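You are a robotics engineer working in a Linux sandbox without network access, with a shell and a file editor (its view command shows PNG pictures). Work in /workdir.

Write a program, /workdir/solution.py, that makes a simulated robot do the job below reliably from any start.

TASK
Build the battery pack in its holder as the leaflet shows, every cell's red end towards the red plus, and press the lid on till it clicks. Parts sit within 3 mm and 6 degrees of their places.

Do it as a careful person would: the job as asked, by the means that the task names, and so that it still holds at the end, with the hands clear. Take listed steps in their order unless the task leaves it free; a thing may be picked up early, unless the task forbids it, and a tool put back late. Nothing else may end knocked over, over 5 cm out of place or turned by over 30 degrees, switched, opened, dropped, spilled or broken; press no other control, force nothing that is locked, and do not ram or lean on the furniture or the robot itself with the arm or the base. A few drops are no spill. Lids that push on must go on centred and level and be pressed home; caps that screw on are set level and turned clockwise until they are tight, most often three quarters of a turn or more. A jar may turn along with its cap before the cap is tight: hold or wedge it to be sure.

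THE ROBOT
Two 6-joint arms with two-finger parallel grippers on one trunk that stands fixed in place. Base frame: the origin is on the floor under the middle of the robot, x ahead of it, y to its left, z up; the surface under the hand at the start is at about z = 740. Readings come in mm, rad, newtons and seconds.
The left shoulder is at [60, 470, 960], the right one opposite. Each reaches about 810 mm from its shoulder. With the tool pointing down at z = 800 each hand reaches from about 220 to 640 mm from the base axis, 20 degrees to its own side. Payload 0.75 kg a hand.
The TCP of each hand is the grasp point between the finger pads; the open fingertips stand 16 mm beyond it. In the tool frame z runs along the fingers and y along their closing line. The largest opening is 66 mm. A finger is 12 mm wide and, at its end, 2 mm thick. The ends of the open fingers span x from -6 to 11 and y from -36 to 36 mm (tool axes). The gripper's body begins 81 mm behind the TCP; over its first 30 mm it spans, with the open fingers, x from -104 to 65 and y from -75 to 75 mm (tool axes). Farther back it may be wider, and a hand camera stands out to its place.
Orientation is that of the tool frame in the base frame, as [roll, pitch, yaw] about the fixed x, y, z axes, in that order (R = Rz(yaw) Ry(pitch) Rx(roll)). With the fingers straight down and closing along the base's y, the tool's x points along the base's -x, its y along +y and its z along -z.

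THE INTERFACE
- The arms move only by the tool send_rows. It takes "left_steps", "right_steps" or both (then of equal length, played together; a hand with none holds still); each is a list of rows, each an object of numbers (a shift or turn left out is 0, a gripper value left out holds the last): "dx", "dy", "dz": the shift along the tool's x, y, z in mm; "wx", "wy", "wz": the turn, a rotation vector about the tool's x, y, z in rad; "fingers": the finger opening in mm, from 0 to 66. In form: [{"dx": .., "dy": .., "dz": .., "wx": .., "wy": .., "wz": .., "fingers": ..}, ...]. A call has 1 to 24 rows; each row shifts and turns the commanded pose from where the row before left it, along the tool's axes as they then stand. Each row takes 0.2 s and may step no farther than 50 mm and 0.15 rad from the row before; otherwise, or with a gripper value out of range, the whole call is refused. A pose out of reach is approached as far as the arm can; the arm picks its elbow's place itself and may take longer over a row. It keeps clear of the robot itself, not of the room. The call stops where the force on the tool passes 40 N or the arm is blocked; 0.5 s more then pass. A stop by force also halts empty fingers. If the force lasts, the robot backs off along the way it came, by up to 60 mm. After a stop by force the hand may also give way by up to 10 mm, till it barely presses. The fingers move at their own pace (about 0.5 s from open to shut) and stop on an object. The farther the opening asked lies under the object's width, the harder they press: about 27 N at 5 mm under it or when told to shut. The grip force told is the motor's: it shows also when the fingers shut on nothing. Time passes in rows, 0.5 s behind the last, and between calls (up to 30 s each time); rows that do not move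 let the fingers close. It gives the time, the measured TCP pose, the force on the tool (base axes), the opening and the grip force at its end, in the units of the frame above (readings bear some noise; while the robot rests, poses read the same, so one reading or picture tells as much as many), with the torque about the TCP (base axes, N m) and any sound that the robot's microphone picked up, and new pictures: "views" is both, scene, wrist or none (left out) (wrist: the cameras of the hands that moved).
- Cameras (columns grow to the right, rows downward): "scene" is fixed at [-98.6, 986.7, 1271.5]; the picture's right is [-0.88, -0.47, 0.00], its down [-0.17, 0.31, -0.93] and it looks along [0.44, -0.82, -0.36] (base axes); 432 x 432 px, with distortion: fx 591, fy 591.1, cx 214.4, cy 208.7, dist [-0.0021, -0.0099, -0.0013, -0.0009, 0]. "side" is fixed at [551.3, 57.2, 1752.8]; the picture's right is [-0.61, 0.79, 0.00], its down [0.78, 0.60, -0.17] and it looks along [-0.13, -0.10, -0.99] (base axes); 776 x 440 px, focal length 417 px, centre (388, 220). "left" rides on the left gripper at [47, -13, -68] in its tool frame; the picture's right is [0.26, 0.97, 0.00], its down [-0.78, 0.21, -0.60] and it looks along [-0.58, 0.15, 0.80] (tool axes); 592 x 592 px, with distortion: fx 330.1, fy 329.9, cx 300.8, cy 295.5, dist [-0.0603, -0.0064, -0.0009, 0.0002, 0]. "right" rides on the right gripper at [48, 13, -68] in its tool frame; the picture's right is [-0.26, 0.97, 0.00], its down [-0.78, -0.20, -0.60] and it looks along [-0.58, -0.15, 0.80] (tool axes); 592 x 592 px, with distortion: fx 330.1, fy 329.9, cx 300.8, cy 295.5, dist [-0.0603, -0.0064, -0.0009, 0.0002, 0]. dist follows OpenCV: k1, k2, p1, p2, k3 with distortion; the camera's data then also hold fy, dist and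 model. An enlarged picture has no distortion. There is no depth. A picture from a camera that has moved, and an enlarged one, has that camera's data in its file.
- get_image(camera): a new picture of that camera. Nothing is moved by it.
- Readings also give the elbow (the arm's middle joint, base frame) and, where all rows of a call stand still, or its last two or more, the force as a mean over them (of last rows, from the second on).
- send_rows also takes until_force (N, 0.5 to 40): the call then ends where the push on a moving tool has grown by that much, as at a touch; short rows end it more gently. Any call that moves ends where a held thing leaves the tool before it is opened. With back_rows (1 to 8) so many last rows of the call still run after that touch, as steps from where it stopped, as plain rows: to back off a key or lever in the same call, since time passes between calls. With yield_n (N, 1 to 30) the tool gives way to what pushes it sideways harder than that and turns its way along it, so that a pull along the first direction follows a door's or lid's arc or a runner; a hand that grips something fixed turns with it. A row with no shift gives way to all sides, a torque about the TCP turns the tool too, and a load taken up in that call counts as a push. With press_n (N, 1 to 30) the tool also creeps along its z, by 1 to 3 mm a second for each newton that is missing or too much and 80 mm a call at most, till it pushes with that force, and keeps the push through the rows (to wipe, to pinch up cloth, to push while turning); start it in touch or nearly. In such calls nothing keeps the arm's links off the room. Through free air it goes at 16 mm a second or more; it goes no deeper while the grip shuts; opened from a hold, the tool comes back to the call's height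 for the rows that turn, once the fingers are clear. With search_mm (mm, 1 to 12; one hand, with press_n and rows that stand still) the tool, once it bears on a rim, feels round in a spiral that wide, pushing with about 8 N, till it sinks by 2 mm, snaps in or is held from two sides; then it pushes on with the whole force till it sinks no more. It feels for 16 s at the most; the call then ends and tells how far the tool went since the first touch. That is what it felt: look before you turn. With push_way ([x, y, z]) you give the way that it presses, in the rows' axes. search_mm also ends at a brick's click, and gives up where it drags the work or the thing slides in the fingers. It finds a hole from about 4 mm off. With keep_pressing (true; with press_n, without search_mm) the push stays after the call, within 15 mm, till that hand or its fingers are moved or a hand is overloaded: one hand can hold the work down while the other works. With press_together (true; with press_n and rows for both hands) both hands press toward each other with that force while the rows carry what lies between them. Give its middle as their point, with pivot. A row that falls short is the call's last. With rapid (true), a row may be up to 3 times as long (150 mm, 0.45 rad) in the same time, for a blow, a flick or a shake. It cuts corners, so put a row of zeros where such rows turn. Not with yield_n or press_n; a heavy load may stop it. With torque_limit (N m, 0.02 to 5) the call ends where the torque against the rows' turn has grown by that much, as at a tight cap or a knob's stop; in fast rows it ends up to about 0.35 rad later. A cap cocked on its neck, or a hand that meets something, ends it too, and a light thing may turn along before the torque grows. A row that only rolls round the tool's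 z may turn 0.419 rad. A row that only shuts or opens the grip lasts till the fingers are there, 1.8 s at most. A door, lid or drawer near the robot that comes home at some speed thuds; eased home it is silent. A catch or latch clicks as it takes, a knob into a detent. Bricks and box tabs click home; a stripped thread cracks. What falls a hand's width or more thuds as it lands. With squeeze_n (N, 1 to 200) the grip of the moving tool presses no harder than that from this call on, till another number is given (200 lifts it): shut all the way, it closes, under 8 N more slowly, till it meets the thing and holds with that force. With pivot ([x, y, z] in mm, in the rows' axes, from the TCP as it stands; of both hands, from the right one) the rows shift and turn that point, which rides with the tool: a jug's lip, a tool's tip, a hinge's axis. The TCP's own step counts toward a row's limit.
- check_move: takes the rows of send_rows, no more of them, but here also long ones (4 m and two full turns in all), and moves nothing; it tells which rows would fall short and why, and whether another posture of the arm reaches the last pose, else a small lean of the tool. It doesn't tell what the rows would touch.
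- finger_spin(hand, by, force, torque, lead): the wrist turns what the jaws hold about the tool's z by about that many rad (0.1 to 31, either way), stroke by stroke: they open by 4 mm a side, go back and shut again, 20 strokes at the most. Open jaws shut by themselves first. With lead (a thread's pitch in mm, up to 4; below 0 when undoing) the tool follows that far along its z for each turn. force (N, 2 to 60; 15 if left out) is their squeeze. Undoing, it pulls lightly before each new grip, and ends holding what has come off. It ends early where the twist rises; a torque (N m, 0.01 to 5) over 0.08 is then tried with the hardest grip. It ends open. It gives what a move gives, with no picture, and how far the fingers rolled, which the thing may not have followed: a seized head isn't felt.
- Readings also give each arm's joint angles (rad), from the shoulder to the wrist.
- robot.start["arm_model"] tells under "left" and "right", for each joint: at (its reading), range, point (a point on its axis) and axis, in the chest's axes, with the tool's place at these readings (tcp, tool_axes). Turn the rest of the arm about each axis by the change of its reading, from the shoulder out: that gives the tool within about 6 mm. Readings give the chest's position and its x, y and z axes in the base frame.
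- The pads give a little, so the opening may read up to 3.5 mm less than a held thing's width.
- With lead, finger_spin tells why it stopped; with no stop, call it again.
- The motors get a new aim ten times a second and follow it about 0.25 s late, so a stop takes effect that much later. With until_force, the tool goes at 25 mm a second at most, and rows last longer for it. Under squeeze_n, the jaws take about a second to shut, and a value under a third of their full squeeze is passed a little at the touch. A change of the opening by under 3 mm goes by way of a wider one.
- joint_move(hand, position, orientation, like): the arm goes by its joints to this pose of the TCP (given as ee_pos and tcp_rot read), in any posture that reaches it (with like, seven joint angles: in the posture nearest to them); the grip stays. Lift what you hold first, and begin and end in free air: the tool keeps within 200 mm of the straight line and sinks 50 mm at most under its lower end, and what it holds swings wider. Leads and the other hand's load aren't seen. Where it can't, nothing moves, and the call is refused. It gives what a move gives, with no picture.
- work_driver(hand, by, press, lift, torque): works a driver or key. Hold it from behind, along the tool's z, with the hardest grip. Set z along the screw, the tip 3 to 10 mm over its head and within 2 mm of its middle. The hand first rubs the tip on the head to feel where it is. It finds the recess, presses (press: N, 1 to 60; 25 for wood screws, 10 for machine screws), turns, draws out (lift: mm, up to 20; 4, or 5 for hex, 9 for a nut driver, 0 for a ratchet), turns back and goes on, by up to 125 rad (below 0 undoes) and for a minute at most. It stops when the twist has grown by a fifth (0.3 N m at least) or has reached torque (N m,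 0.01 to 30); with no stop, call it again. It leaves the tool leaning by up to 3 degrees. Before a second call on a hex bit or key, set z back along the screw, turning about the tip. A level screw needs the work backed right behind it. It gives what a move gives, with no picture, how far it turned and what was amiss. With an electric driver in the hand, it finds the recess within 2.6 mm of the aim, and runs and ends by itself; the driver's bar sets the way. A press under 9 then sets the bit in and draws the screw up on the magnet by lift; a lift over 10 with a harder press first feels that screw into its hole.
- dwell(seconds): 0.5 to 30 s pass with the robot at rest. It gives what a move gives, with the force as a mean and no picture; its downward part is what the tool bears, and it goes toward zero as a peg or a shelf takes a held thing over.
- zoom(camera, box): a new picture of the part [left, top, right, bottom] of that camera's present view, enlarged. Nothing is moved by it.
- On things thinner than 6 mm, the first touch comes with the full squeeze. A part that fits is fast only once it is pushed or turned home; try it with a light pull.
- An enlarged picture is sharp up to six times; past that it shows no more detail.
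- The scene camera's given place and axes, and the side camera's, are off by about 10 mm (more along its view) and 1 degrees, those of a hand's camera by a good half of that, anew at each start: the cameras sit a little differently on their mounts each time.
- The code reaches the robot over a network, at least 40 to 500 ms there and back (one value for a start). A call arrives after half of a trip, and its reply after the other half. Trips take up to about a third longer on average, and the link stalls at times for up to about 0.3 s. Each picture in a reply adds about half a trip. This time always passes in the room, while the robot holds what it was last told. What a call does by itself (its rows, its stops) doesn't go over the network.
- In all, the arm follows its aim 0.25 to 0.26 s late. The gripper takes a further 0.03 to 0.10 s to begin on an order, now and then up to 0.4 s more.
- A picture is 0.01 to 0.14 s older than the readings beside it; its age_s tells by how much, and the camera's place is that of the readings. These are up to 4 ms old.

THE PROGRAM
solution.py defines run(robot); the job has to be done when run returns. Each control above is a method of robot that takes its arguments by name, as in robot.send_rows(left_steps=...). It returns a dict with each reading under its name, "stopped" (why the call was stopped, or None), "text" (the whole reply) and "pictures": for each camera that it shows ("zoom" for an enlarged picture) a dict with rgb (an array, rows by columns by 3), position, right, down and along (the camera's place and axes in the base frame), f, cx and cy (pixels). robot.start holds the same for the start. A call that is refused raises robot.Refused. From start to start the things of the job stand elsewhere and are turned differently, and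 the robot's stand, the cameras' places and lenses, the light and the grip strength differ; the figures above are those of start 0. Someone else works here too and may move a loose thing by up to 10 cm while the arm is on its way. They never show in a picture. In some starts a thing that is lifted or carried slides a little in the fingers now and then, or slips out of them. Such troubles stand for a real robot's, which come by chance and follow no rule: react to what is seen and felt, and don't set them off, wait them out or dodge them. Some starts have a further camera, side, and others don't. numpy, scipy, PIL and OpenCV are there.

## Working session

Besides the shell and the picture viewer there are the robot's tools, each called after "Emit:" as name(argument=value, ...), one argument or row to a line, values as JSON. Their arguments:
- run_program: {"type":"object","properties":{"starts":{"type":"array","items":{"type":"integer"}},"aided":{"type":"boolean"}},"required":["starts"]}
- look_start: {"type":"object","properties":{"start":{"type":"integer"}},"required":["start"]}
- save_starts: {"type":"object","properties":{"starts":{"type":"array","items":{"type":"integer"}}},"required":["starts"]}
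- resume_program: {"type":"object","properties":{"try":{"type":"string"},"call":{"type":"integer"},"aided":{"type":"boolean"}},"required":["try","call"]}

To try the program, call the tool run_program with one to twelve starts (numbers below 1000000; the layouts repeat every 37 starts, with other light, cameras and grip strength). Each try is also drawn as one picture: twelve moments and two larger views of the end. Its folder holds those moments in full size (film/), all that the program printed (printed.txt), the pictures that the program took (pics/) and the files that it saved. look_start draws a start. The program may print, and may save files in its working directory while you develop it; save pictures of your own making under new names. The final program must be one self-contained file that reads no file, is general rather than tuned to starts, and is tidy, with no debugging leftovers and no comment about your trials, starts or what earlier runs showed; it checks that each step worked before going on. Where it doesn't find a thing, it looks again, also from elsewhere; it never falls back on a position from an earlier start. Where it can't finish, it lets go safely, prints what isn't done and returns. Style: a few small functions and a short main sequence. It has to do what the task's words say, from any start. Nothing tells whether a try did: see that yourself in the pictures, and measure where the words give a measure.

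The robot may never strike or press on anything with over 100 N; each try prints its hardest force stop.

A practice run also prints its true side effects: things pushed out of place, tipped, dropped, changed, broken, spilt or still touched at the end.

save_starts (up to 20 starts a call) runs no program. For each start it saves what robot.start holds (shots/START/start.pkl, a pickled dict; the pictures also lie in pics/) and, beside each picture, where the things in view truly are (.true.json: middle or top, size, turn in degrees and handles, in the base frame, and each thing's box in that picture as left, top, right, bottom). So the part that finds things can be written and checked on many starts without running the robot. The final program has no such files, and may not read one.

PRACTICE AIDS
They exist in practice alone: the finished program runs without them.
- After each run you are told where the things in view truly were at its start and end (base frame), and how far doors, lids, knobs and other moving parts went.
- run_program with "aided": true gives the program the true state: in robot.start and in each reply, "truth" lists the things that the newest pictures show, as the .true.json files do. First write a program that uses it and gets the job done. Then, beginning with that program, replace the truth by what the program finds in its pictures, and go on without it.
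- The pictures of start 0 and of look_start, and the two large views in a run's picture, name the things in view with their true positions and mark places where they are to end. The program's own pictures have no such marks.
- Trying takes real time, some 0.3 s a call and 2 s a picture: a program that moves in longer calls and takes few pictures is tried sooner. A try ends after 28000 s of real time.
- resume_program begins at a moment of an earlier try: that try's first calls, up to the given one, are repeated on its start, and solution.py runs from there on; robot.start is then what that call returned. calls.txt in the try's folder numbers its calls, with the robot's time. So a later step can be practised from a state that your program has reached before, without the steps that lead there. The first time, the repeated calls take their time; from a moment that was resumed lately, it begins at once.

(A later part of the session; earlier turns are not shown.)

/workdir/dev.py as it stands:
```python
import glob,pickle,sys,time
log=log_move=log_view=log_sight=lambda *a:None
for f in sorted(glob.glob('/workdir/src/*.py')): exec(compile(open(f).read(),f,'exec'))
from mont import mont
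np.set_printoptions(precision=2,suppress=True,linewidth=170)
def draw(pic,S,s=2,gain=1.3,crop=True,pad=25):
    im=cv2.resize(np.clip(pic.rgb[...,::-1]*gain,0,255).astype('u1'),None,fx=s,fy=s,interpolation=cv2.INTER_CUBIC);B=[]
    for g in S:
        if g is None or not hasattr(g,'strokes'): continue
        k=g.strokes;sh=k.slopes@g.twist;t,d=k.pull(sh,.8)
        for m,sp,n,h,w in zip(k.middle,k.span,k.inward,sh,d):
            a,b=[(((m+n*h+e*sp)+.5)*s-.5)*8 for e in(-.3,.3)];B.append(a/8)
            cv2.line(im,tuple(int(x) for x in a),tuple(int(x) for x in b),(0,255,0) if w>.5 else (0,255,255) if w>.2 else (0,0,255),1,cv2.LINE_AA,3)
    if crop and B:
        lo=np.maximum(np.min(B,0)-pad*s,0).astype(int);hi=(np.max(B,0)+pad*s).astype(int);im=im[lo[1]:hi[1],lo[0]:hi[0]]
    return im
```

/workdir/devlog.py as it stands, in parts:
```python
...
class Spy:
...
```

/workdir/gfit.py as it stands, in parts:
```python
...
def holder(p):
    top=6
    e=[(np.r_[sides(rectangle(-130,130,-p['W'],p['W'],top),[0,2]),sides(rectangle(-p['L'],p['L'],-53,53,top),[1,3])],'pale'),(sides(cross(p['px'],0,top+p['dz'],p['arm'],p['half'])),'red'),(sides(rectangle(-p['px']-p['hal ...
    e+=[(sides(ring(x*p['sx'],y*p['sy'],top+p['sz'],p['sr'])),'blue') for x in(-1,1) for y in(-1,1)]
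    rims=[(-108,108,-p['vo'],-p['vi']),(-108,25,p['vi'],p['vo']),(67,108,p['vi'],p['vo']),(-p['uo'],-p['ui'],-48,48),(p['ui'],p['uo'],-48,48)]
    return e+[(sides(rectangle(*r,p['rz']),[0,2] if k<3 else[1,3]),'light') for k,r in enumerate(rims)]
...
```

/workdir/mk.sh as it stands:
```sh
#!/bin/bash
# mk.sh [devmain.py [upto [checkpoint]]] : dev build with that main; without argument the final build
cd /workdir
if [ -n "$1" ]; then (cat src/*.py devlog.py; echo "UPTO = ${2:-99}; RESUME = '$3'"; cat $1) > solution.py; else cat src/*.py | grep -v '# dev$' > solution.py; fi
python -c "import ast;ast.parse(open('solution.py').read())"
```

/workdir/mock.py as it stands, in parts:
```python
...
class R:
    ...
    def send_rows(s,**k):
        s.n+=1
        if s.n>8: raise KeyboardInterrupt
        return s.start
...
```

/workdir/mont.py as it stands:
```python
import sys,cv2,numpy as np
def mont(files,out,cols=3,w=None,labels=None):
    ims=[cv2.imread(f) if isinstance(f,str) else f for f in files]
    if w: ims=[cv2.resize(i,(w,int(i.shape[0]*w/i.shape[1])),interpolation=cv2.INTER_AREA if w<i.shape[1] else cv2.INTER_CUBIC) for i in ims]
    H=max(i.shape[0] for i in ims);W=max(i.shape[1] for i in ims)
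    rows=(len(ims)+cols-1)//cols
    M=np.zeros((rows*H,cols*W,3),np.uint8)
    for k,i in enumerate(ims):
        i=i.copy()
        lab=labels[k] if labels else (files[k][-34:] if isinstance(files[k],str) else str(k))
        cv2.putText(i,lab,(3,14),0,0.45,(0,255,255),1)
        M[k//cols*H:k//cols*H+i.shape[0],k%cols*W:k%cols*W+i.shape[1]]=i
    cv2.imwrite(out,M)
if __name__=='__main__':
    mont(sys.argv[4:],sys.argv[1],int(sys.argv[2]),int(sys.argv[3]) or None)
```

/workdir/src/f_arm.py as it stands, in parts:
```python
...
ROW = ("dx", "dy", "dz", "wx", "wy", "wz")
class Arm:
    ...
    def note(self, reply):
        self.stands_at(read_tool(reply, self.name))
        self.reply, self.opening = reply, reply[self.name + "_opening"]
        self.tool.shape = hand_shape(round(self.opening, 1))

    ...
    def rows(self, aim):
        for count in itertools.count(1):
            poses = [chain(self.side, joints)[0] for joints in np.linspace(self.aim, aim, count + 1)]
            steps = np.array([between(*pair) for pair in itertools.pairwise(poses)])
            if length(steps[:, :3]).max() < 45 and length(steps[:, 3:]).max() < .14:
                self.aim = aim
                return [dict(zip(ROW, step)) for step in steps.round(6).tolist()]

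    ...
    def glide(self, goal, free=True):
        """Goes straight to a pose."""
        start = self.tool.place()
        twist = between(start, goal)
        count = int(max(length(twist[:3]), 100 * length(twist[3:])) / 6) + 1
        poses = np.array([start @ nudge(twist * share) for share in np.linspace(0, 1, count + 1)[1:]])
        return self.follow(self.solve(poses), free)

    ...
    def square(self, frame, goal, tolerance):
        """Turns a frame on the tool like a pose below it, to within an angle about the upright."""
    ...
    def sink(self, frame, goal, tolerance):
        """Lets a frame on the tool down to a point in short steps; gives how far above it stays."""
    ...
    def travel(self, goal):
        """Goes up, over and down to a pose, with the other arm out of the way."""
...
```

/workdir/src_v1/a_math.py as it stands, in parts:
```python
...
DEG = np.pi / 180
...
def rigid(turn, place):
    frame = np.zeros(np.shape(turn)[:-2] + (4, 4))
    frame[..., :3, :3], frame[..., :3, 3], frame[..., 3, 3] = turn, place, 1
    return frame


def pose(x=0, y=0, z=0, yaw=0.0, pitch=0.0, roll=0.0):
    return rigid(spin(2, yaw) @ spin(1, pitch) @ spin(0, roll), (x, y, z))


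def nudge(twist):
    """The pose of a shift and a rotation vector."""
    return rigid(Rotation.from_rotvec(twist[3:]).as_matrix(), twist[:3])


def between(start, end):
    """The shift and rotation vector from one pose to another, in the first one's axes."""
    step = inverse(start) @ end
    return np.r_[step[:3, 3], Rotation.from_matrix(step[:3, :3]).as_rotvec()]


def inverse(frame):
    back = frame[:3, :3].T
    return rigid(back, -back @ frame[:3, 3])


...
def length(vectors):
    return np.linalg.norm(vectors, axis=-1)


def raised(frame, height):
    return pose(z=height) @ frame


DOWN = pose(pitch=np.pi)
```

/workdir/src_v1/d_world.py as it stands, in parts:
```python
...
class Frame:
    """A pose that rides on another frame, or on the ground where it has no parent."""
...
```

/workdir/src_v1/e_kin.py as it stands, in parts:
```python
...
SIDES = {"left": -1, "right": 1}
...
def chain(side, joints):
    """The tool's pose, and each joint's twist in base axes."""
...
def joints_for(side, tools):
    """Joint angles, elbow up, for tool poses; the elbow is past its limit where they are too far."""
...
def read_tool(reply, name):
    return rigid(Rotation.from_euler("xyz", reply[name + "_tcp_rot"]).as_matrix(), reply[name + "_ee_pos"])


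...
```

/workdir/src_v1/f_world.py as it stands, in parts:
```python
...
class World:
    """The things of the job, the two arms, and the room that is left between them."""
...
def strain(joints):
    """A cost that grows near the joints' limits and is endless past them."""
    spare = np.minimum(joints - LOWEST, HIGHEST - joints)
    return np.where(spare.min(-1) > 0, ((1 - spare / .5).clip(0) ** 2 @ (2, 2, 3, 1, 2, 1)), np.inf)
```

View /workdir/tmp/m.png

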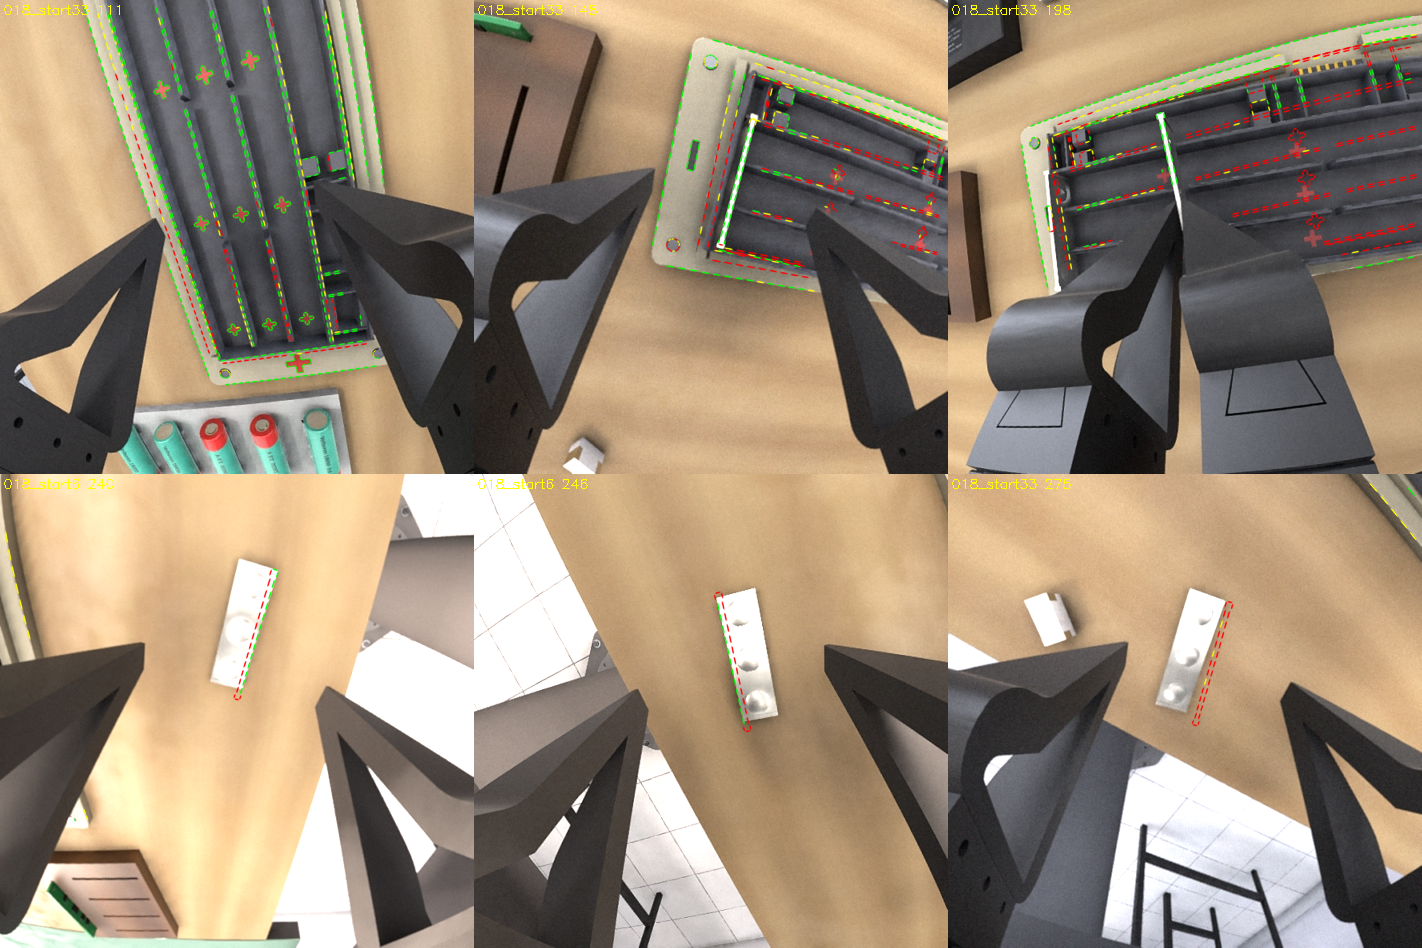

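```bash
cd /workdir
cat > m5.py <<'E'
def run(robot):
    robot = Spy(robot); world = World(robot); D = []
    seed = int(abs(robot.start["left_force"][0] * 1000 + robot.start["right_force"][2] * 77 + robot.start["right_force"][0] * 300)); rng = np.random.default_rng(seed)
    for spots in ([(500, 110, 35), (430, -250, 10)], [(380, 250, 14), (540, -120, 40)]):
        for arm, (x, y, p) in zip(world.arms, spots):
            arm.travel(pose(x, y * 1.6, 860, np.pi * 0, -p * DEG) @ DOWN) if 0 else None
        order = sorted(zip(world.arms, spots), key=lambda a: -abs(a[1][1]))
        for arm, (x, y, p) in order:
            arm.travel(pose(x, y, 835, 0, -p * DEG) @ DOWN)
        cmd = {a.name: chain(a.side, a.aim)[0] for a in world.arms}; home = {k: v.copy() for k, v in cmd.items()}
        for k in range(110):
            n = int(rng.choice([1, 1, 1, 2, 3])); rows = {}; path = {}; still = rng.random() < .25
            for a in world.arms:
                c = cmd[a.name]; rows[a.name + "_steps"] = []; path[a.name] = []
                for i in range(n):
                    d = np.zeros(3) if still else np.round(rng.normal(size=3) * rng.choice([.8, 2, 4]) * (1, 1, 2) + .12 * (home[a.name] - c)[:3, 3] * (1, 1, .5))
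                    d = (c[:3, :3].T @ d).round(1)
                    c[:3, 3] += c[:3, :3] @ d
                    rows[a.name + "_steps"].append(dict(zip(ROW, d.tolist()))); path[a.name].append(c.copy())
            r = robot.send_rows(**rows)
            D.append(dict(k=k, t=r["t"], path=path, stopped=r["stopped"], **{a.name: dict(tool=read_tool(r, a.name), q=r[a.name + "_joint angles"], F=r[a.name + "_force"], M=r[a.name + "_moment"]) for a in world.arms}))
        for a in world.arms: a.aim = joints_for(a.side, cmd[a.name]); a.note(r)
    pickle.dump(D, open("D.pkl", "wb"))
E
./mk.sh m5.py
```

```text
(no output)
```

Emit:
run_program(
  starts=[0,4],
)

```text
start 0: the program ran to its end; ended at 274 s after 224 calls; force stops 0; side effects: none; picture: runs/019_start0/film.png
truly, at the start (base frame, mm): grey pack shell middle [347.0, -3.0, 746.0], turned -85.0 degrees; nickel contact plate middle [454.0, 308.0, 755.0], turned -89.0 degrees; nickel contact plate middle [455.0, 268.0, 755.0], turned -89.0 degrees; nickel contact plate middle [456.0, 228.0, 755.0], turned -89.0 degrees; nickel contact plate middle [456.0, 188.0, 755.0], turned -89.0 degrees; green guard board middle [510.0, 249.0, 755.0], turned -89.0 degrees; blue pack connector middle [358.0, 233.0, 749.0], turned 56.0 degrees; white thermal cutout middle [383.0, 326.0, 748.0], turned -137.0 degrees; lithium cell middle [413.0, -246.0, 755.0], turned -85.0 degrees; lithium cell middle [420.0, -330.0, 755.0], turned 95.0 degrees; lithium cell middle [450.0, -242.0, 755.0], turned -85.0 degrees; lithium cell middle [458.0, -326.0, 755.0], turned -85.0 degrees; lithium cell middle [488.0, -239.0, 755.0], turned 95.0 degrees; lithium cell middle [496.0, -323.0, 755.0],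 turned -85.0 degrees; lithium cell middle [526.0, -235.0, 755.0], turned 95.0 degrees; lithium cell middle [534.0, -319.0, 755.0], turned -85.0 degrees
truly, at the end (base frame, mm): grey pack shell middle [347.0, -3.0, 746.0], turned -85.0 degrees; nickel contact plate middle [454.0, 308.0, 755.0], turned -89.0 degrees; nickel contact plate middle [455.0, 268.0, 755.0], turned -89.0 degrees; nickel contact plate middle [456.0, 228.0, 755.0], turned -89.0 degrees; nickel contact plate middle [456.0, 188.0, 755.0], turned -89.0 degrees; green guard board middle [510.0, 249.0, 755.0], turned -89.0 degrees; blue pack connector middle [358.0, 233.0, 749.0], turned 56.0 degrees; white thermal cutout middle [383.0, 326.0, 748.0], turned -137.0 degrees; lithium cell middle [413.0, -246.0, 755.0], turned -85.0 degrees; lithium cell middle [420.0, -330.0, 755.0], turned 95.0 degrees; lithium cell middle [450.0, -242.0, 755.0], turned -85.0 degrees; lithium cell middle [458.0, -326.0, 755.0], turned -85.0 degrees; lithium cell middle [488.0, -239.0, 755.0], turned 95.0 degrees; lithium cell middle [496.0, -323.0, 755.0], turned -85.0 degrees; lithium cell middle [526.0, -235.0, 755.0], turned 95.0 degrees; lithium cell middle [534.0, -319.0, 755.0], turned -85.0 degrees

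start 4: the program ran to its end; ended at 253 s after 224 calls; force stops 0; side effects: none; picture: runs/019_start4/film.png
truly, at the start (base frame, mm): grey pack shell middle [390.0, 61.0, 746.0], turned -90.0 degrees; nickel contact plate middle [406.0, 386.0, 755.0], turned -92.0 degrees; nickel contact plate middle [404.0, 346.0, 755.0], turned -92.0 degrees; nickel contact plate middle [403.0, 306.0, 755.0], turned -92.0 degrees; nickel contact plate middle [401.0, 266.0, 755.0], turned -92.0 degrees; green guard board middle [458.0, 323.0, 755.0], turned -92.0 degrees; blue pack connector middle [659.0, 140.0, 749.0], turned -86.0 degrees; white thermal cutout middle [679.0, 221.0, 748.0], turned -46.0 degrees; lithium cell middle [371.0, -146.0, 755.0], turned -78.0 degrees; lithium cell middle [388.0, -228.0, 755.0], turned 102.0 degrees; lithium cell middle [408.0, -138.0, 755.0], turned -78.0 degrees; lithium cell middle [425.0, -220.0, 755.0], turned -78.0 degrees; lithium cell middle [445.0, -130.0, 755.0], turned 102.0 degrees; lithium cell middle [462.0, -213.0, 755.0], turned -78.0 degrees; lithium cell middle [483.0, -123.0, 755.0], turned 102.0 degrees; lithium cell middle [500.0, -205.0, 755.0], turned -78.0 degrees
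truly, at the end (base frame, mm): grey pack shell middle [409.0, 119.0, 746.0], turned -90.0 degrees; nickel contact plate middle [406.0, 386.0, 755.0], turned -92.0 degrees; nickel contact plate middle [404.0, 346.0, 755.0], turned -92.0 degrees; nickel contact plate middle [403.0, 306.0, 755.0], turned -92.0 degrees; nickel contact plate middle [401.0, 266.0, 755.0], turned -92.0 degrees; green guard board middle [458.0, 323.0, 755.0], turned -92.0 degrees; blue pack connector middle [659.0, 140.0, 749.0], turned -86.0 degrees; white thermal cutout middle [679.0, 221.0, 748.0], turned -46.0 degrees; lithium cell middle [371.0, -146.0, 755.0], turned -78.0 degrees; lithium cell middle [388.0, -228.0, 755.0], turned 102.0 degrees; lithium cell middle [408.0, -138.0, 755.0], turned -78.0 degrees; lithium cell middle [425.0, -220.0, 755.0], turned -78.0 degrees; lithium cell middle [445.0, -130.0, 755.0], turned 102.0 degrees; lithium cell middle [462.0, -213.0, 755.0], turned -78.0 degrees; lithium cell middle [483.0, -123.0, 755.0], turned 102.0 degrees; lithium cell middle [500.0, -205.0, 755.0], turned -78.0 degrees
```

```bash
cd /workdir && cat > tmp/fit1.py <<'E'
import sys; sys.path.insert(0,'/workdir')
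from dev import *
from scipy.optimize import least_squares
np.set_printoptions(precision=1,suppress=True,linewidth=200)
def load(run,name,half):
    D=pickle.load(open(f'runs/{run}/D.pkl','rb'))[110*half:110*half+110]
    side=SIDES[name]
    Q=np.array([np.array(d[name]['q'])[[0,1,3,4,5,6]] for d in D])
    Q2=np.array([joints_for(side,d[name]['tool']) for d in D])
    A=[joints_for(side,np.array(d['path'][name])) for d in D]
    return D,Q,Q2,A,np.array([d['t'] for d in D])
def sim(p,Q,A,T,j,onestep=True):
    c,w,tau,Tf=p; out=[]; 
    # vectorised over calls, each started from the reading before
    n=len(T)-1; q=Q[:-1,j].copy(); prev=np.array([a[-1,j] for a in A[:-1]]); dt=.05
    cnt=np.array([len(a) for a in A[1:]]); dur=cnt*.2+.5; wait=np.diff(T)-dur
    P=np.array([np.r_[prev[i],A[i+1][:,j],[A[i+1][-1,j]]*3][:5] for i in range(n)])
    e=prev+c-q; q=q+np.clip(e,-w,w)*(1-np.exp(-wait/tau))+(e-np.clip(e,-w,w))*(1-np.exp(-wait/Tf))
    for t in np.arange(dt/2,1.1,dt):
        s=np.clip((t-.1)/.2,0,3.999); i=int(s); aim=P[:,i]*(1-s+i)+P[:,i+1]*(s-i)
        e=aim+c-q; k=np.clip(e,-w,w); q=q+(t<dur)*(k*dt/tau+(e-k)*(1-np.exp(-dt/Tf)))
    return q
if __name__=='__main__':
  for run in ('019_start0','019_start4'):
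    for half in (0,1):
        for name in SIDES:
            D,Q,Q2,A,T=load(run,name,half)
            print(run,half,name,D[0][name]['tool'][:3,3],(Q[0]*1e3).round(),'q-q2 sd',1e3*(Q-Q2).std(0),'dt',np.median(np.diff(T)))
            for j in range(6):
                lag=Q[:,j]-np.array([a[-1,j] for a in A])
                best=None
                for w in (.003,.008,.02):
                    r=least_squares(lambda p:1e3*(sim((p[0],p[1],np.exp(p[2]),.1),Q,A,T,j)-Q[1:,j]),[lag.mean(),w,2.5],x_scale=(1e-3,1e-3,.3),loss='soft_l1')
                    if best is None or r.cost<best.cost: best=r
                p=best.x; print('   q',j+1,'c %.1f w %.1f tau %.1f'%(p[0]*1e3,p[1]*1e3,np.exp(p[2])),'rms %.2f'%best.fun.std(),'moves sd %.1f'%(1e3*np.diff(Q[:,j]).std()),'lag range',1e3*np.quantile(lag,[.02,.98]))
E
python tmp/fit1.py
```

```text
019_start0 0 left [498.2 110.8 833. ] [ 836.  667. 1471. -703.  707. 1314.] q-q2 sd [0.7 0.8 1.1 1.4 1.3 1.6] dt 1.1999999999999886
   q 1 c -0.1 w 2.8 tau 96.5 rms 0.84 moves sd 5.1 lag range [-3.9  3.8]
   q 2 c 9.1 w 20.8 tau 61.1 rms 0.97 moves sd 9.4 lag range [-13.5  30.9]
   q 3 c -2.9 w 10.2 tau 5.4 rms 1.89 moves sd 15.3 lag range [-15.6   8.6]
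   q 4 c 8.5 w 3.1 tau 10.4 rms 1.41 moves sd 10.0 lag range [ 3.8 13.7]
   q 5 c 2.8 w 5.1 tau 16.1 rms 1.19 moves sd 10.3 lag range [-3.6 10.2]
   q 6 c -4.7 w 3.9 tau 121.1 rms 1.79 moves sd 13.9 lag range [-11.   2.]
019_start0 0 right [ 426.3 -255.6  829.7] [ 574.  372. 1890. -141.  742.  672.] q-q2 sd [0.7 0.7 1.  1.1 1.2 1.4] dt 1.1999999999999886
   q 1 c -1.5 w 3.7 tau 10.8 rms 1.09 moves sd 7.2 lag range [-6.2  4.2]
   q 2 c 7.6 w 21.0 tau 40.0 rms 1.18 moves sd 6.7 lag range [-14.4  29.2]
   q 3 c -1.2 w 7.3 tau 5.6 rms 1.72 moves sd 9.1 lag range [-13.    8.1]
   q 4 c -1.8 w 2.4 tau 6829.2 rms 0.79 moves sd 2.2 lag range [-4.8  2.5]
   q 5 c 1.7 w 5.1 tau 11.7 rms 1.58 moves sd 13.9 lag range [-5.5 11.5]
   q 6 c -0.4 w 4.2 tau 231.8 rms 1.52 moves sd 9.1 lag range [-6.5  5.7]
019_start0 1 left [385.2 247.6 843.2] [ 672.  230. 2084. -253.  611.  869.] q-q2 sd [0.8 0.6 0.8 1.3 1.1 1.7] dt 1.1000000000000227
   q 1 c -1.2 w 3.4 tau 11.6 rms 1.19 moves sd 8.1 lag range [-5.9  3.6]
   q 2 c -0.2 w 16.9 tau 43.5 rms 1.12 moves sd 8.7 lag range [-19.4  18. ]
   q 3 c 1.5 w 9.1 tau 7.7 rms 1.36 moves sd 7.5 lag range [-9.1 12.6]
   q 4 c 13.8 w 2.5 tau 85.4 rms 1.22 moves sd 6.5 lag range [ 9.3 17.9]
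   q 5 c -1.4 w 5.5 tau 13.8 rms 1.57 moves sd 13.0 lag range [-9.3  6.4]
   q 6 c -12.1 w 4.1 tau 25.4 rms 1.75 moves sd 13.8 lag range [-19.7  -4.7]
019_start0 1 right [ 541.9 -116.8  820.8] [ 787.  754. 1396. -866.  648. 1400.] q-q2 sd [0.6 0.7 1.2 1.6 1.3 1.6] dt 1.1000000000000227
   q 1 c -1.5 w 3.2 tau 32.5 rms 0.82 moves sd 2.9 lag range [-5.9  3.2]
   q 2 c 15.5 w 23.3 tau 106.4 rms 0.84 moves sd 6.2 lag range [-8.9 40. ]
   q 3 c -1.6 w 7.5 tau 10.5 rms 2.03 moves sd 14.8 lag range [-11.3   8.8]
   q 4 c -4.6 w 2.8 tau 111.8 rms 1.17 moves sd 13.6 lag range [-9.8  0.1]
   q 5 c 3.0 w 4.7 tau 17.8 rms 1.11 moves sd 8.0 lag range [-2.9  9.4]
   q 6 c -0.9 w 4.2 tau 59556.1 rms 1.73 moves sd 18.2 lag range [-7.4  5.7]
019_start4 0 left [500.3 110.7 826.4] [ 833.  684. 1464. -712.  702. 1323.] q-q2 sd [0.6 0.8 1.  1.4 1.2 1.5] dt 1.0
   q 1 c 0.3 w 2.8 tau 26.1 rms 0.75 moves sd 3.3 lag range [-3.7  3.9]
   q 2 c 8.9 w 19.8 tau 107.1 rms 0.91 moves sd 5.8 lag range [-11.3  29.6]
   q 3 c -1.7 w 8.7 tau 14.9 rms 1.29 moves sd 12.6 lag range [-11.7   9. ]
   q 4 c 7.2 w 2.5 tau 167.2 rms 0.98 moves sd 10.0 lag range [ 2.5 11.5]
   q 5 c 2.9 w 4.1 tau 12.2 rms 0.81 moves sd 8.9 lag range [-2.4  8.4]
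   q 6 c -1.7 w 3.8 tau 118.6 rms 1.31 moves sd 13.7 lag range [-8.5  3.6]
019_start4 0 right [ 426.1 -249.7  829.7] [ 583.  379. 1878. -131.  745.  668.] q-q2 sd [0.7 0.8 0.9 1.2 1.2 1.4] dt 1.0
   q 1 c -0.4 w 3.1 tau 4977.4 rms 0.84 moves sd 7.1 lag range [-5.1  4.3]
   q 2 c 9.3 w 19.3 tau 62.3 rms 0.83 moves sd 10.1 lag range [-11.1  30.2]
   q 3 c -3.2 w 7.2 tau 8.4 rms 1.25 moves sd 9.8 lag range [-12.2   5.7]
   q 4 c 15.8 w 2.6 tau 276.2 rms 0.56 moves sd 2.8 lag range [12.3 19. ]
   q 5 c 3.7 w 5.4 tau 11.2 rms 0.90 moves sd 17.0 lag range [-3.  10.8]
   q 6 c -12.7 w 3.9 tau 64.7 rms 1.02 moves sd 8.7 lag range [-18.2  -7.1]
019_start4 1 left [380.5 243.7 842.5] [ 691.  236. 2075. -257.  634.  881.] q-q2 sd [0.8 0.6 0.9 1.4 1.2 1.8] dt 1.0
   q 1 c -1.3 w 2.8 tau 11.2 rms 0.89 moves sd 4.3 lag range [-5.1  2.6]
   q 2 c -0.2 w 15.7 tau 71.8 rms 0.90 moves sd 8.4 lag range [-16.8  17. ]
   q 3 c 0.1 w 8.7 tau 8.0 rms 0.98 moves sd 8.8 lag range [-9.6 10. ]
   q 4 c 14.3 w 2.8 tau 5060.9 rms 1.36 moves sd 5.3 lag range [ 8.1 18.4]
   q 5 c 1.0 w 4.7 tau 14.5 rms 1.29 moves sd 14.8 lag range [-5.9  6.9]
   q 6 c -11.5 w 4.2 tau 5977.3 rms 1.54 moves sd 8.3 lag range [-18.1  -5.7]
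019_start4 1 right [ 540.  -116.5  834. ] [ 785.  721. 1414. -845.  642. 1389.] q-q2 sd [0.7 0.8 1.  1.5 1.2 1.8] dt 1.0
   q 1 c 0.1 w 2.8 tau 7.1 rms 0.68 moves sd 4.0 lag range [-3.2  3.9]
   q 2 c 13.0 w 22.4 tau 76.2 rms 0.77 moves sd 8.0 lag range [-9.7 36.2]
   q 3 c -1.2 w 7.7 tau 7.4 rms 1.52 moves sd 10.9 lag range [-10.8   8.5]
   q 4 c 13.2 w 2.7 tau 20.5 rms 1.10 moves sd 12.6 lag range [ 8.4 17.9]
   q 5 c -0.8 w 5.1 tau 11.5 rms 0.92 moves sd 8.4 lag range [-7.3  5.4]
   q 6 c -8.4 w 3.9 tau 40.8 rms 1.35 moves sd 16.2 lag range [-15.   -2.1]
```

```bash
cd /workdir
python - <<'E'
import pickle,numpy as np,glob
np.set_printoptions(precision=1,suppress=True,linewidth=200)
M=[]
for f in glob.glob('/workdir/runs/018*/moves.pkl'):
    h=open(f,'rb')
    while True:
        try: m=pickle.load(h); m['run']=f; M.append(m)
        except EOFError: break
F=[m for m in M if m['tag']=='F' and m['free']]
for big in (0,1):
  print('big' if big else 'small')
  for j in range(6):
    for way in (0,1):
        S=[m for m in F if m['moving'][j] and m['way'][j]==way and (abs(m['goal']-m['start']).max()>.15)==big and abs(m['goal']-m['start'])[j]>.01]
        y=np.array([1e3*(m['read']-m['aim'])[j] for m in S]); q=np.array([m['read'] for m in S])
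        X=np.c_[np.ones(len(y)),q[:,1]]
        b=np.linalg.lstsq(X,y,rcond=None)[0]
        print(' q',j+1,'-' if way else '+',len(y),'mean %.1f sd %.1f'%(y.mean(),y.std()),'fit on q2',b,'sd %.1f'%(y-X@b).std(), 'by arm',[round(y[[m['arm']==a for m in S]].mean(),1) for a in('left','right')])
E
```

```text
small
 q 1 + 2 mean -5.3 sd 1.9 fit on q2 [-47637.9  72211.9] sd 0.0 by arm [np.float64(nan), np.float64(-5.3)]
 q 1 - 9 mean 0.6 sd 2.2 fit on q2 [ 2.6 -3. ] sd 2.1 by arm [np.float64(0.7), np.float64(0.4)]
 q 2 + 69 mean -10.9 sd 6.9 fit on q2 [-19.1  10.4] sd 6.7 by arm [np.float64(-13.0), np.float64(-5.1)]
 q 2 - 60 mean 34.3 sd 9.5 fit on q2 [24.9 13.2] sd 9.2 by arm [np.float64(29.9), np.float64(43.7)]
 q 3 + 26 mean -15.2 sd 14.9 fit on q2 [-34.9  26. ] sd 14.3 by arm [np.float64(-7.1), np.float64(-23.4)]
 q 3 - 22 mean 2.8 sd 21.4 fit on q2 [-22.7  32.3] sd 20.8 by arm [np.float64(3.4), np.float64(0.5)]
 q 4 + 45 mean -3.4 sd 11.8 fit on q2 [-14.2  14.4] sd 11.6 by arm [np.float64(2.1), np.float64(-11.6)]
 q 4 - 25 mean 6.1 sd 12.8 fit on q2 [ 21.3 -20.3] sd 12.2 by arm [np.float64(15.1), np.float64(-5.4)]
 q 5 + 64 mean -3.0 sd 12.0 fit on q2 [-9.8  9.2] sd 11.9 by arm [np.float64(-5.3), np.float64(2.8)]
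 q 5 - 59 mean 7.2 sd 9.3 fit on q2 [ 8.9 -2.2] sd 9.3 by arm [np.float64(5.2), np.float64(12.0)]
 q 6 + 35 mean -5.9 sd 7.6 fit on q2 [-13.3   9.7] sd 7.3 by arm [np.float64(-9.3), np.float64(-0.8)]
 q 6 - 51 mean 1.4 sd 8.7 fit on q2 [ 6.6 -6.9] sd 8.6 by arm [np.float64(-0.8), np.float64(6.4)]
big
 q 1 + 212 mean -4.1 sd 7.8 fit on q2 [-4.  -0.2] sd 7.8 by arm [np.float64(-4.4), np.float64(-3.8)]
 q 1 - 204 mean 0.9 sd 8.3 fit on q2 [-1.   6.4] sd 7.9 by arm [np.float64(-0.4), np.float64(2.2)]
 q 2 + 257 mean -4.3 sd 11.2 fit on q2 [-6.5  3.6] sd 11.2 by arm [np.float64(-7.3), np.float64(-0.9)]
 q 2 - 210 mean 27.6 sd 14.1 fit on q2 [25.4 25.2] sd 10.4 by arm [np.float64(27.5), np.float64(27.7)]
 q 3 + 259 mean -22.8 sd 33.9 fit on q2 [-23.1   1.2] sd 33.9 by arm [np.float64(-28.7), np.float64(-14.7)]
 q 3 - 197 mean -12.5 sd 40.4 fit on q2 [ -0.9 -20.6] sd 40.3 by arm [np.float64(-20.2), np.float64(-5.2)]
 q 4 + 220 mean -0.7 sd 13.5 fit on q2 [ 3.4 -9.2] sd 13.1 by arm [np.float64(5.7), np.float64(-7.5)]
 q 4 - 196 mean 8.8 sd 10.8 fit on q2 [10.2 -4.2] sd 10.7 by arm [np.float64(14.9), np.float64(1.3)]
 q 5 + 201 mean 7.0 sd 23.9 fit on q2 [5.4 7.7] sd 23.6 by arm [np.float64(12.3), np.float64(1.8)]
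 q 5 - 272 mean 19.9 sd 27.8 fit on q2 [20.4 -0.9] sd 27.8 by arm [np.float64(25.8), np.float64(11.8)]
 q 6 + 270 mean -0.7 sd 17.4 fit on q2 [-6.  11.2] sd 17.0 by arm [np.float64(0.9), np.float64(-3.0)]
 q 6 - 192 mean 1.1 sd 13.0 fit on q2 [0.6 2. ] sd 13.0 by arm [np.float64(-2.7), np.float64(5.0)]<stdin>:18: RuntimeWarning: Mean of empty slice.
numpy/_core/_methods.py:144: RuntimeWarning: invalid value encountered in scalar divide
  ret = ret.dtype.type(ret / rcount)
```

```bash
cd /workdir && cat > tmp/a3.py <<'E'
import sys; sys.path.insert(0,'/workdir')
from dev import *
np.set_printoptions(precision=1,suppress=True,linewidth=200)
def band(q):
    c=np.array([-.5,-4+24*q[1],-1.3,0,1.6,0]);w=np.array([3,13.5+12*q[1],8.3,2.7,5,4]);return c*1e-3,w*1e-3
for run in sys.argv[1:]:
  h=open(f'runs/{run}/moves.pkl','rb');M=[]
  while True:
    try: M.append(pickle.load(h))
    except EOFError: break
  for arm in SIDES:
    print(run,arm);k=0
    for m in M:
        if m['arm']==arm and m['tag']=='F' and m['free'] and m['moving'].sum()>=5 and abs(m['goal']-m['start']).max()>.15:
            k+=1
            if k%3: continue
            c,w=band(m['read']); est=m['read']-c-np.where(m['way'],w,-w)
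            A,B=chain(SIDES[arm],m['aim'])[0],chain(SIDES[arm],est)[0]
            Eb=B@inverse(A)
            print('  ',m['n'],'dq',(1e3*(est-m['aim'])).round(),'dpos',(B-A)[:3,3],'drot base',1e3*Rotation.from_matrix(Eb[:3,:3]).as_rotvec(),'at',A[:3,3].round())
E
python tmp/a3.py 018_start0 018_start6 | cut -c1-170
```

```text
018_start0 left
   13 dq [ -5.  -2.   2.  12.   3. -13.] dpos [0.2 1.4 0.2] drot base [-2.6  3.7 -2.4] at [461.  70. 918.]
   21 dq [-2. -0. -1.  2.  4.  1.] dpos [0.7 1.2 0.1] drot base [0.8 2.5 5.1] at [435.  12. 855.]
   56 dq [-8. 10.  1. 13.  2. -8.] dpos [ 0.6  1.3 -3.5] drot base [-10.2  11.8   3.3] at [471. 301. 973.]
   62 dq [-5.  1.  2. 10.  3. -4.] dpos [ 0.2  1.4 -0.5] drot base [-6.5  7.2  2. ] at [563. 130. 956.]
   68 dq [-7. -1.  9. 25.  5. -9.] dpos [-2.5  1.2 -3.2] drot base [-15.6  16.9   2.5] at [666. 301. 952.]
   160 dq [ 0. -5.  4.  8.  6. -5.] dpos [-2.   0.6  1.1] drot base [0.8 8.5 0.4] at [469.  33. 792.]
   299 dq [ -1. -11.  24.   8.   1.  -8.] dpos [-4.3  2.  -0.6] drot base [ 1.5 11.1 -3.9] at [535.  43. 797.]
   370 dq [-20.  12.  10.  14.  -8. -16.] dpos [ 0.4  1.7 -5.4] drot base [-10.3  15.7   6.4] at [ 281.  396. 1006.]
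   460 dq [-20.  22.   5.  17.  -7. -18.] dpos [ 1.6  1.  -6.5] drot base [-10.5  22.9   5.6] at [ 280.  396. 1007.]
018_start0 right
   33 dq [  3.   6.  -7. -12.   3.   7.] dpos [ 1.   0.5 -1. ] drot base [-7.3 -7.2 -2.5] at [453. -25. 947.]
   44 dq [ -1.   9.   2.   2.   3. -12.] dpos [-0.1 -2.  -5. ] drot base [-17.8   0.4   2.1] at [383. -89. 889.]
   53 dq [ 3.  7. 10. -9.  1.  3.] dpos [-0.5 -1.7 -6.5] drot base [-19.    0.2  -0.8] at [340. -21. 995.]
   74 dq [ -6.   0.   2. -25.  -3.  15.] dpos [ 4.3 -4.3 -1.7] drot base [-12.6  -9.9  -4.6] at [331. -27. 778.]
   250 dq [ -1.   1.   3. -16.  -4.   4.] dpos [ 1.8 -2.5 -1.9] drot base [-8.9 -9.9  3.6] at [326. -16. 788.]
   372 dq [ -2.   2.  -1. -15.   3.   3.] dpos [ 1.8 -2.4 -1.6] drot base [-9.5 -6.   4.3] at [326.   8. 786.]
   462 dq [  3.  -4.   9. -13. -13.  10.] dpos [ 0.5 -0.7 -0.3] drot base [ -1.6 -12.8  -2.5] at [327. -13. 786.]
018_start6 left
   11 dq [ -0.   6. -12.   3.   2.  -1.] dpos [ 1.1 -1.8  0.3] drot base [-5.1 -0.3  0.5] at [477.  49. 919.]
   21 dq [-6. -2.  8.  8. -2. -2.] dpos [ 0.3  3.3 -1.8] drot base [-0.8  8.   7.5] at [439.  55. 866.]
   56 dq [ -7.   9.   2.  14.   1. -10.] dpos [ 0.   0.4 -3.6] drot base [-12.   10.2   0.5] at [472. 354. 968.]
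   62 dq [ -5.  16. -13.  14.   9.  -9.] dpos [ 1.8 -0.5 -4.6] drot base [-4.6 13.3 -3.4] at [552. 158. 980.]
   68 dq [ -8.   6.  19.  28.  -5. -18.] dpos [-2.4  1.  -8.9] drot base [-18.6  16.   -1.6] at [678. 378. 953.]
   96 dq [ -5.   2.   0.  13.   2. -13.] dpos [ 0.5  0.9 -0.6] drot base [-6.8  6.6 -1.9] at [487.  48. 783.]
   185 dq [-4. -4.  5. 12. -7. -6.] dpos [ 0.1  0.4 -0.2] drot base [-7.2  7.9 -0.4] at [468.  -2. 806.]
   253 dq [-10.   8.  16.  16.  -7. -20.] dpos [-1.8  1.8 -6.9] drot base [-13.8  12.8  -1.9] at [469. 351. 970.]
   259 dq [-12.   8.   8.  22.  -2. -22.] dpos [ 1.1  3.3 -6.8] drot base [-6.  13.4 -3.2] at [551. 157. 982.]
   265 dq [ -8.  14.   7.  28.  -4. -20.] dpos [-0.1  1.  -9.6] drot base [-18.1  13.1  -3.3] at [678. 375. 957.]
   279 dq [ -2.  -4.  19.   1. -16.   1.] dpos [ 0.6  1.4 -3.7] drot base [-1.3  0.8  6.3] at [319. -33. 974.]
   285 dq [-13.  17.   6.  16. -13. -26.] dpos [ 1.2  1.4 -6.4] drot base [-9.7  8.8 -1.4] at [336. 317. 920.]
   291 dq [-3. 10. 16. 18. -9. -9.] dpos [-2.6 -1.3 -9.6] drot base [-15.1  15.4   0.5] at [595. 440. 929.]
   298 dq [-20.  13.  19.  15. -16. -22.] dpos [-0.7  2.2 -9. ] drot base [-7.7 21.4 -0.3] at [ 291.  404. 1009.]
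018_start6 right
   34 dq [ 0.  1.  9. -4. -7.  5.] dpos [-0.1 -0.6 -2.9] drot base [-2.1 -0.6 -0.6] at [422.   9. 961.]
   43 dq [ 1.  4. -2.  9. -3. -7.] dpos [-1.1  0.7 -2.3] drot base [-3.3  6.2  2. ] at [379. -39. 890.]
   52 dq [  3.   8.   6. -11.   0.   8.] dpos [-0.4 -1.1 -5.9] drot base [-14.   -1.2  -1.1] at [300. -24. 976.]
   73 dq [-5.  8. -9.  5.  4. -0.] dpos [ 2.1 -0.2 -0.8] drot base [ 3.1  5.5 -5.1] at [ 406. -230.  976.]
   247 dq [ -0.   7. -13.  -6.   1.   1.] dpos [2.6 1.5 0.2] drot base [ 0.3 -7.1 -0. ] at [341.  -4. 945.]
   268 dq [ -3.  -2.  20.   9. -11. -14.] dpos [-2.6 -0.6 -4.4] drot base [6.3 4.2 4.1] at [ 476. -288.  967.]
   274 dq [  0.  -5.   7.  -6. -11.   1.] dpos [ 1.3 -0.3  0.8] drot base [ 2.9 -9.7 -4.2] at [336.  62. 951.]
   301 dq [ 1.  3.  2.  8. -8.  3.] dpos [-0.1  2.  -1.8] drot base [ 6.9  1.1 -5.8] at [ 407. -233.  925.]
   307 dq [ -2.   5.  22.  12.  -8. -10.] dpos [-4.4  0.5 -7.9] drot base [ 5.4 23.   5.6] at [ 287. -406. 1008.]
```

```bash
cd /workdir && cat > plant.py <<'E'
from dev import *
class Plant:
    Refused=Exception
    def __init__(s,seed,name,tool):
        s.rng=r=np.random.default_rng(seed); s.name=name; s.side=SIDES[name]; s.cmd=tool.copy(); s.q=joints_for(s.side,tool)
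        s.off=r.normal(size=6)*1e-3*(1,2,1.5,8,2,5); s.wide=r.uniform(.88,1.22,6); s.tau=np.array([25,65,7.5,60,13,100])*r.uniform(.7,1.4,6)
        s.phase=r.uniform(size=3); s.jit=np.eye(3); s.t=0; s.wait=r.uniform(.1,.6); s.aim=s.ik(s.cmd); s.trace=[]; s.calls=0
        s.start=dict(pictures={n:dict(position=np.zeros(3),right=[1,0,0],down=[0,1,0],along=[0,0,1]) for n in SIDES})
        for n in SIDES:
            s.start.update({k.replace(name,n):v for k,v in s.reply().items()})
    def ik(s,T): return joints_for(s.side,rigid(s.jit@T[:3,:3],np.round(T[:3,3]+s.phase)-s.phase))
    def step(s,aim,dur):
        q=s.q
        for _ in range(max(1,int(round(dur/.05)))):
            c=1e-3*np.array([-.5,-4+24*q[1],-1.3,0,1.6,0])+s.off; w=1e-3*np.array([3,13.5+12*q[1],8.3,2.7,5,4])*s.wide
            e=aim+c-q; k=e.clip(-w,w); q=q+k*.05/s.tau+(e-k)*(1-np.exp(-.05/.11))
        s.q=q
    def reply(s):
        T=chain(s.side,s.q)[0]; Tq=chain(s.side,np.round(s.q/.0015)*.0015)[0]; n=s.name
        return {n+'_ee_pos':(T[:3,3]+s.rng.normal(size=3)*.07).round(1),n+'_tcp_rot':Rotation.from_matrix(Tq[:3,:3]).as_euler('xyz').round(3),n+'_opening':20.,'stopped':None,'t':s.t,'text':''}
    def idle(s,t): s.step(s.aim,t); s.t+=t
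    def send_rows(s,**k):
        s.idle(s.wait); s.calls+=1; s.step(s.aim,.1)
        for row in k[s.name+'_steps']:
            tw=np.array([row.get(a,0) for a in ROW],float); tw=np.r_[tw[:3].round(1),tw[3:].round(4)]
            if abs(tw[3:]).max()>0: s.jit=Rotation.from_rotvec(s.rng.uniform(-.0055,.0055,3)).as_matrix()
            s.cmd=s.cmd@nudge(tw); new=s.ik(s.cmd)
            for a in ((s.aim+new)/2,new): s.step(a,.1); s.trace.append(s.q)
            s.aim=new; s.t+=.2
        for _ in range(4): s.step(s.aim,.1); s.trace.append(s.q)
        s.t+=.5
        return s.reply()
def cases(n):
    r=np.random.default_rng(1)
    for i in range(n):
        name=('left','right')[i%2]; side=SIDES[name]
        while True:
            G=pose(r.uniform(420,590),-side*r.uniform(-60,200),775,r.choice([0,np.pi/2*side]),-r.uniform(5,42)*DEG)@DOWN
            if strain(joints_for(side,G))<4 and strain(joints_for(side,raised(G,50)))<9: break
        yield i,name,G
E
cat > tsim.py <<'E'
from plant import *
def trial(i,name,G,go):
    P=Plant(i,name,pose(400,-300*SIDES[name],900)@DOWN); w=World(P); w.holder.local=pose(700,0,740,-90*DEG); arm=w.arms[name=='right']
    part=Frame(w.errors,arm.tool,pose(0,0,22)@inverse(G@pose(0,0,22))@pose(*(G@pose(0,0,22))[:3,3]))
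    goal=G@part.local   # pose at which the part just touches the rim
    arm.travel(raised(G,22)); P.idle(1.5)
    n=P.calls; P.trace=[]
    go(arm,part,goal,P)
    T=np.array([chain(P.side,q)[0]@part.local for q in P.trace]); M=np.array([between(goal,t) for t in T]); z=M[:,2]
    k=np.argmax(z<-.3) if (z<-.3).any() else -1
    return np.r_[length(M[k,:2]),length(M[z<-.3,:2]).max(initial=0),M[k,5]/DEG,length(M[k,3:5])/DEG,P.calls-n,z[-1]]
def evaluate(go,n=60,tag=''):
    R=np.array([trial(*c,go) for c in cases(n)])
    print(tag,'entry p50/90/max',np.quantile(R[:,0],[.5,.9,1]),'inside',np.quantile(R[:,1],[.5,.9,1]),'yaw',np.quantile(abs(R[:,2]),[.5,.9,1]),'tilt',np.quantile(R[:,3],[.5,.9]),'calls %.1f'%R[:,4].mean(),'z',np.quantile(R[:,5],[0,.5,1]))
    return R
if __name__=='__main__':
    def go(arm,part,goal,P):
        arm.glide(raised(goal,7)@inverse(part.local)); P.idle(1.5)
        above=raised(goal,1.5); arm.square(part,above,.4/55); arm.sink(part,above[:3,3],.45); arm.sink(part,raised(goal,-9)[:3,3],np.inf)
    evaluate(go)
E
time python tsim.py
```

```text
 entry p50/90/max [0.8  1.71 2.54] inside [1.47 2.16 2.54] yaw [0.15 0.37 0.72] tilt [0.37 1.78] calls 7.6 z [-14.08  -9.34  -8.4 ]
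real	0m10.748s
user	0m9.612s
sys	0m0.102s
```

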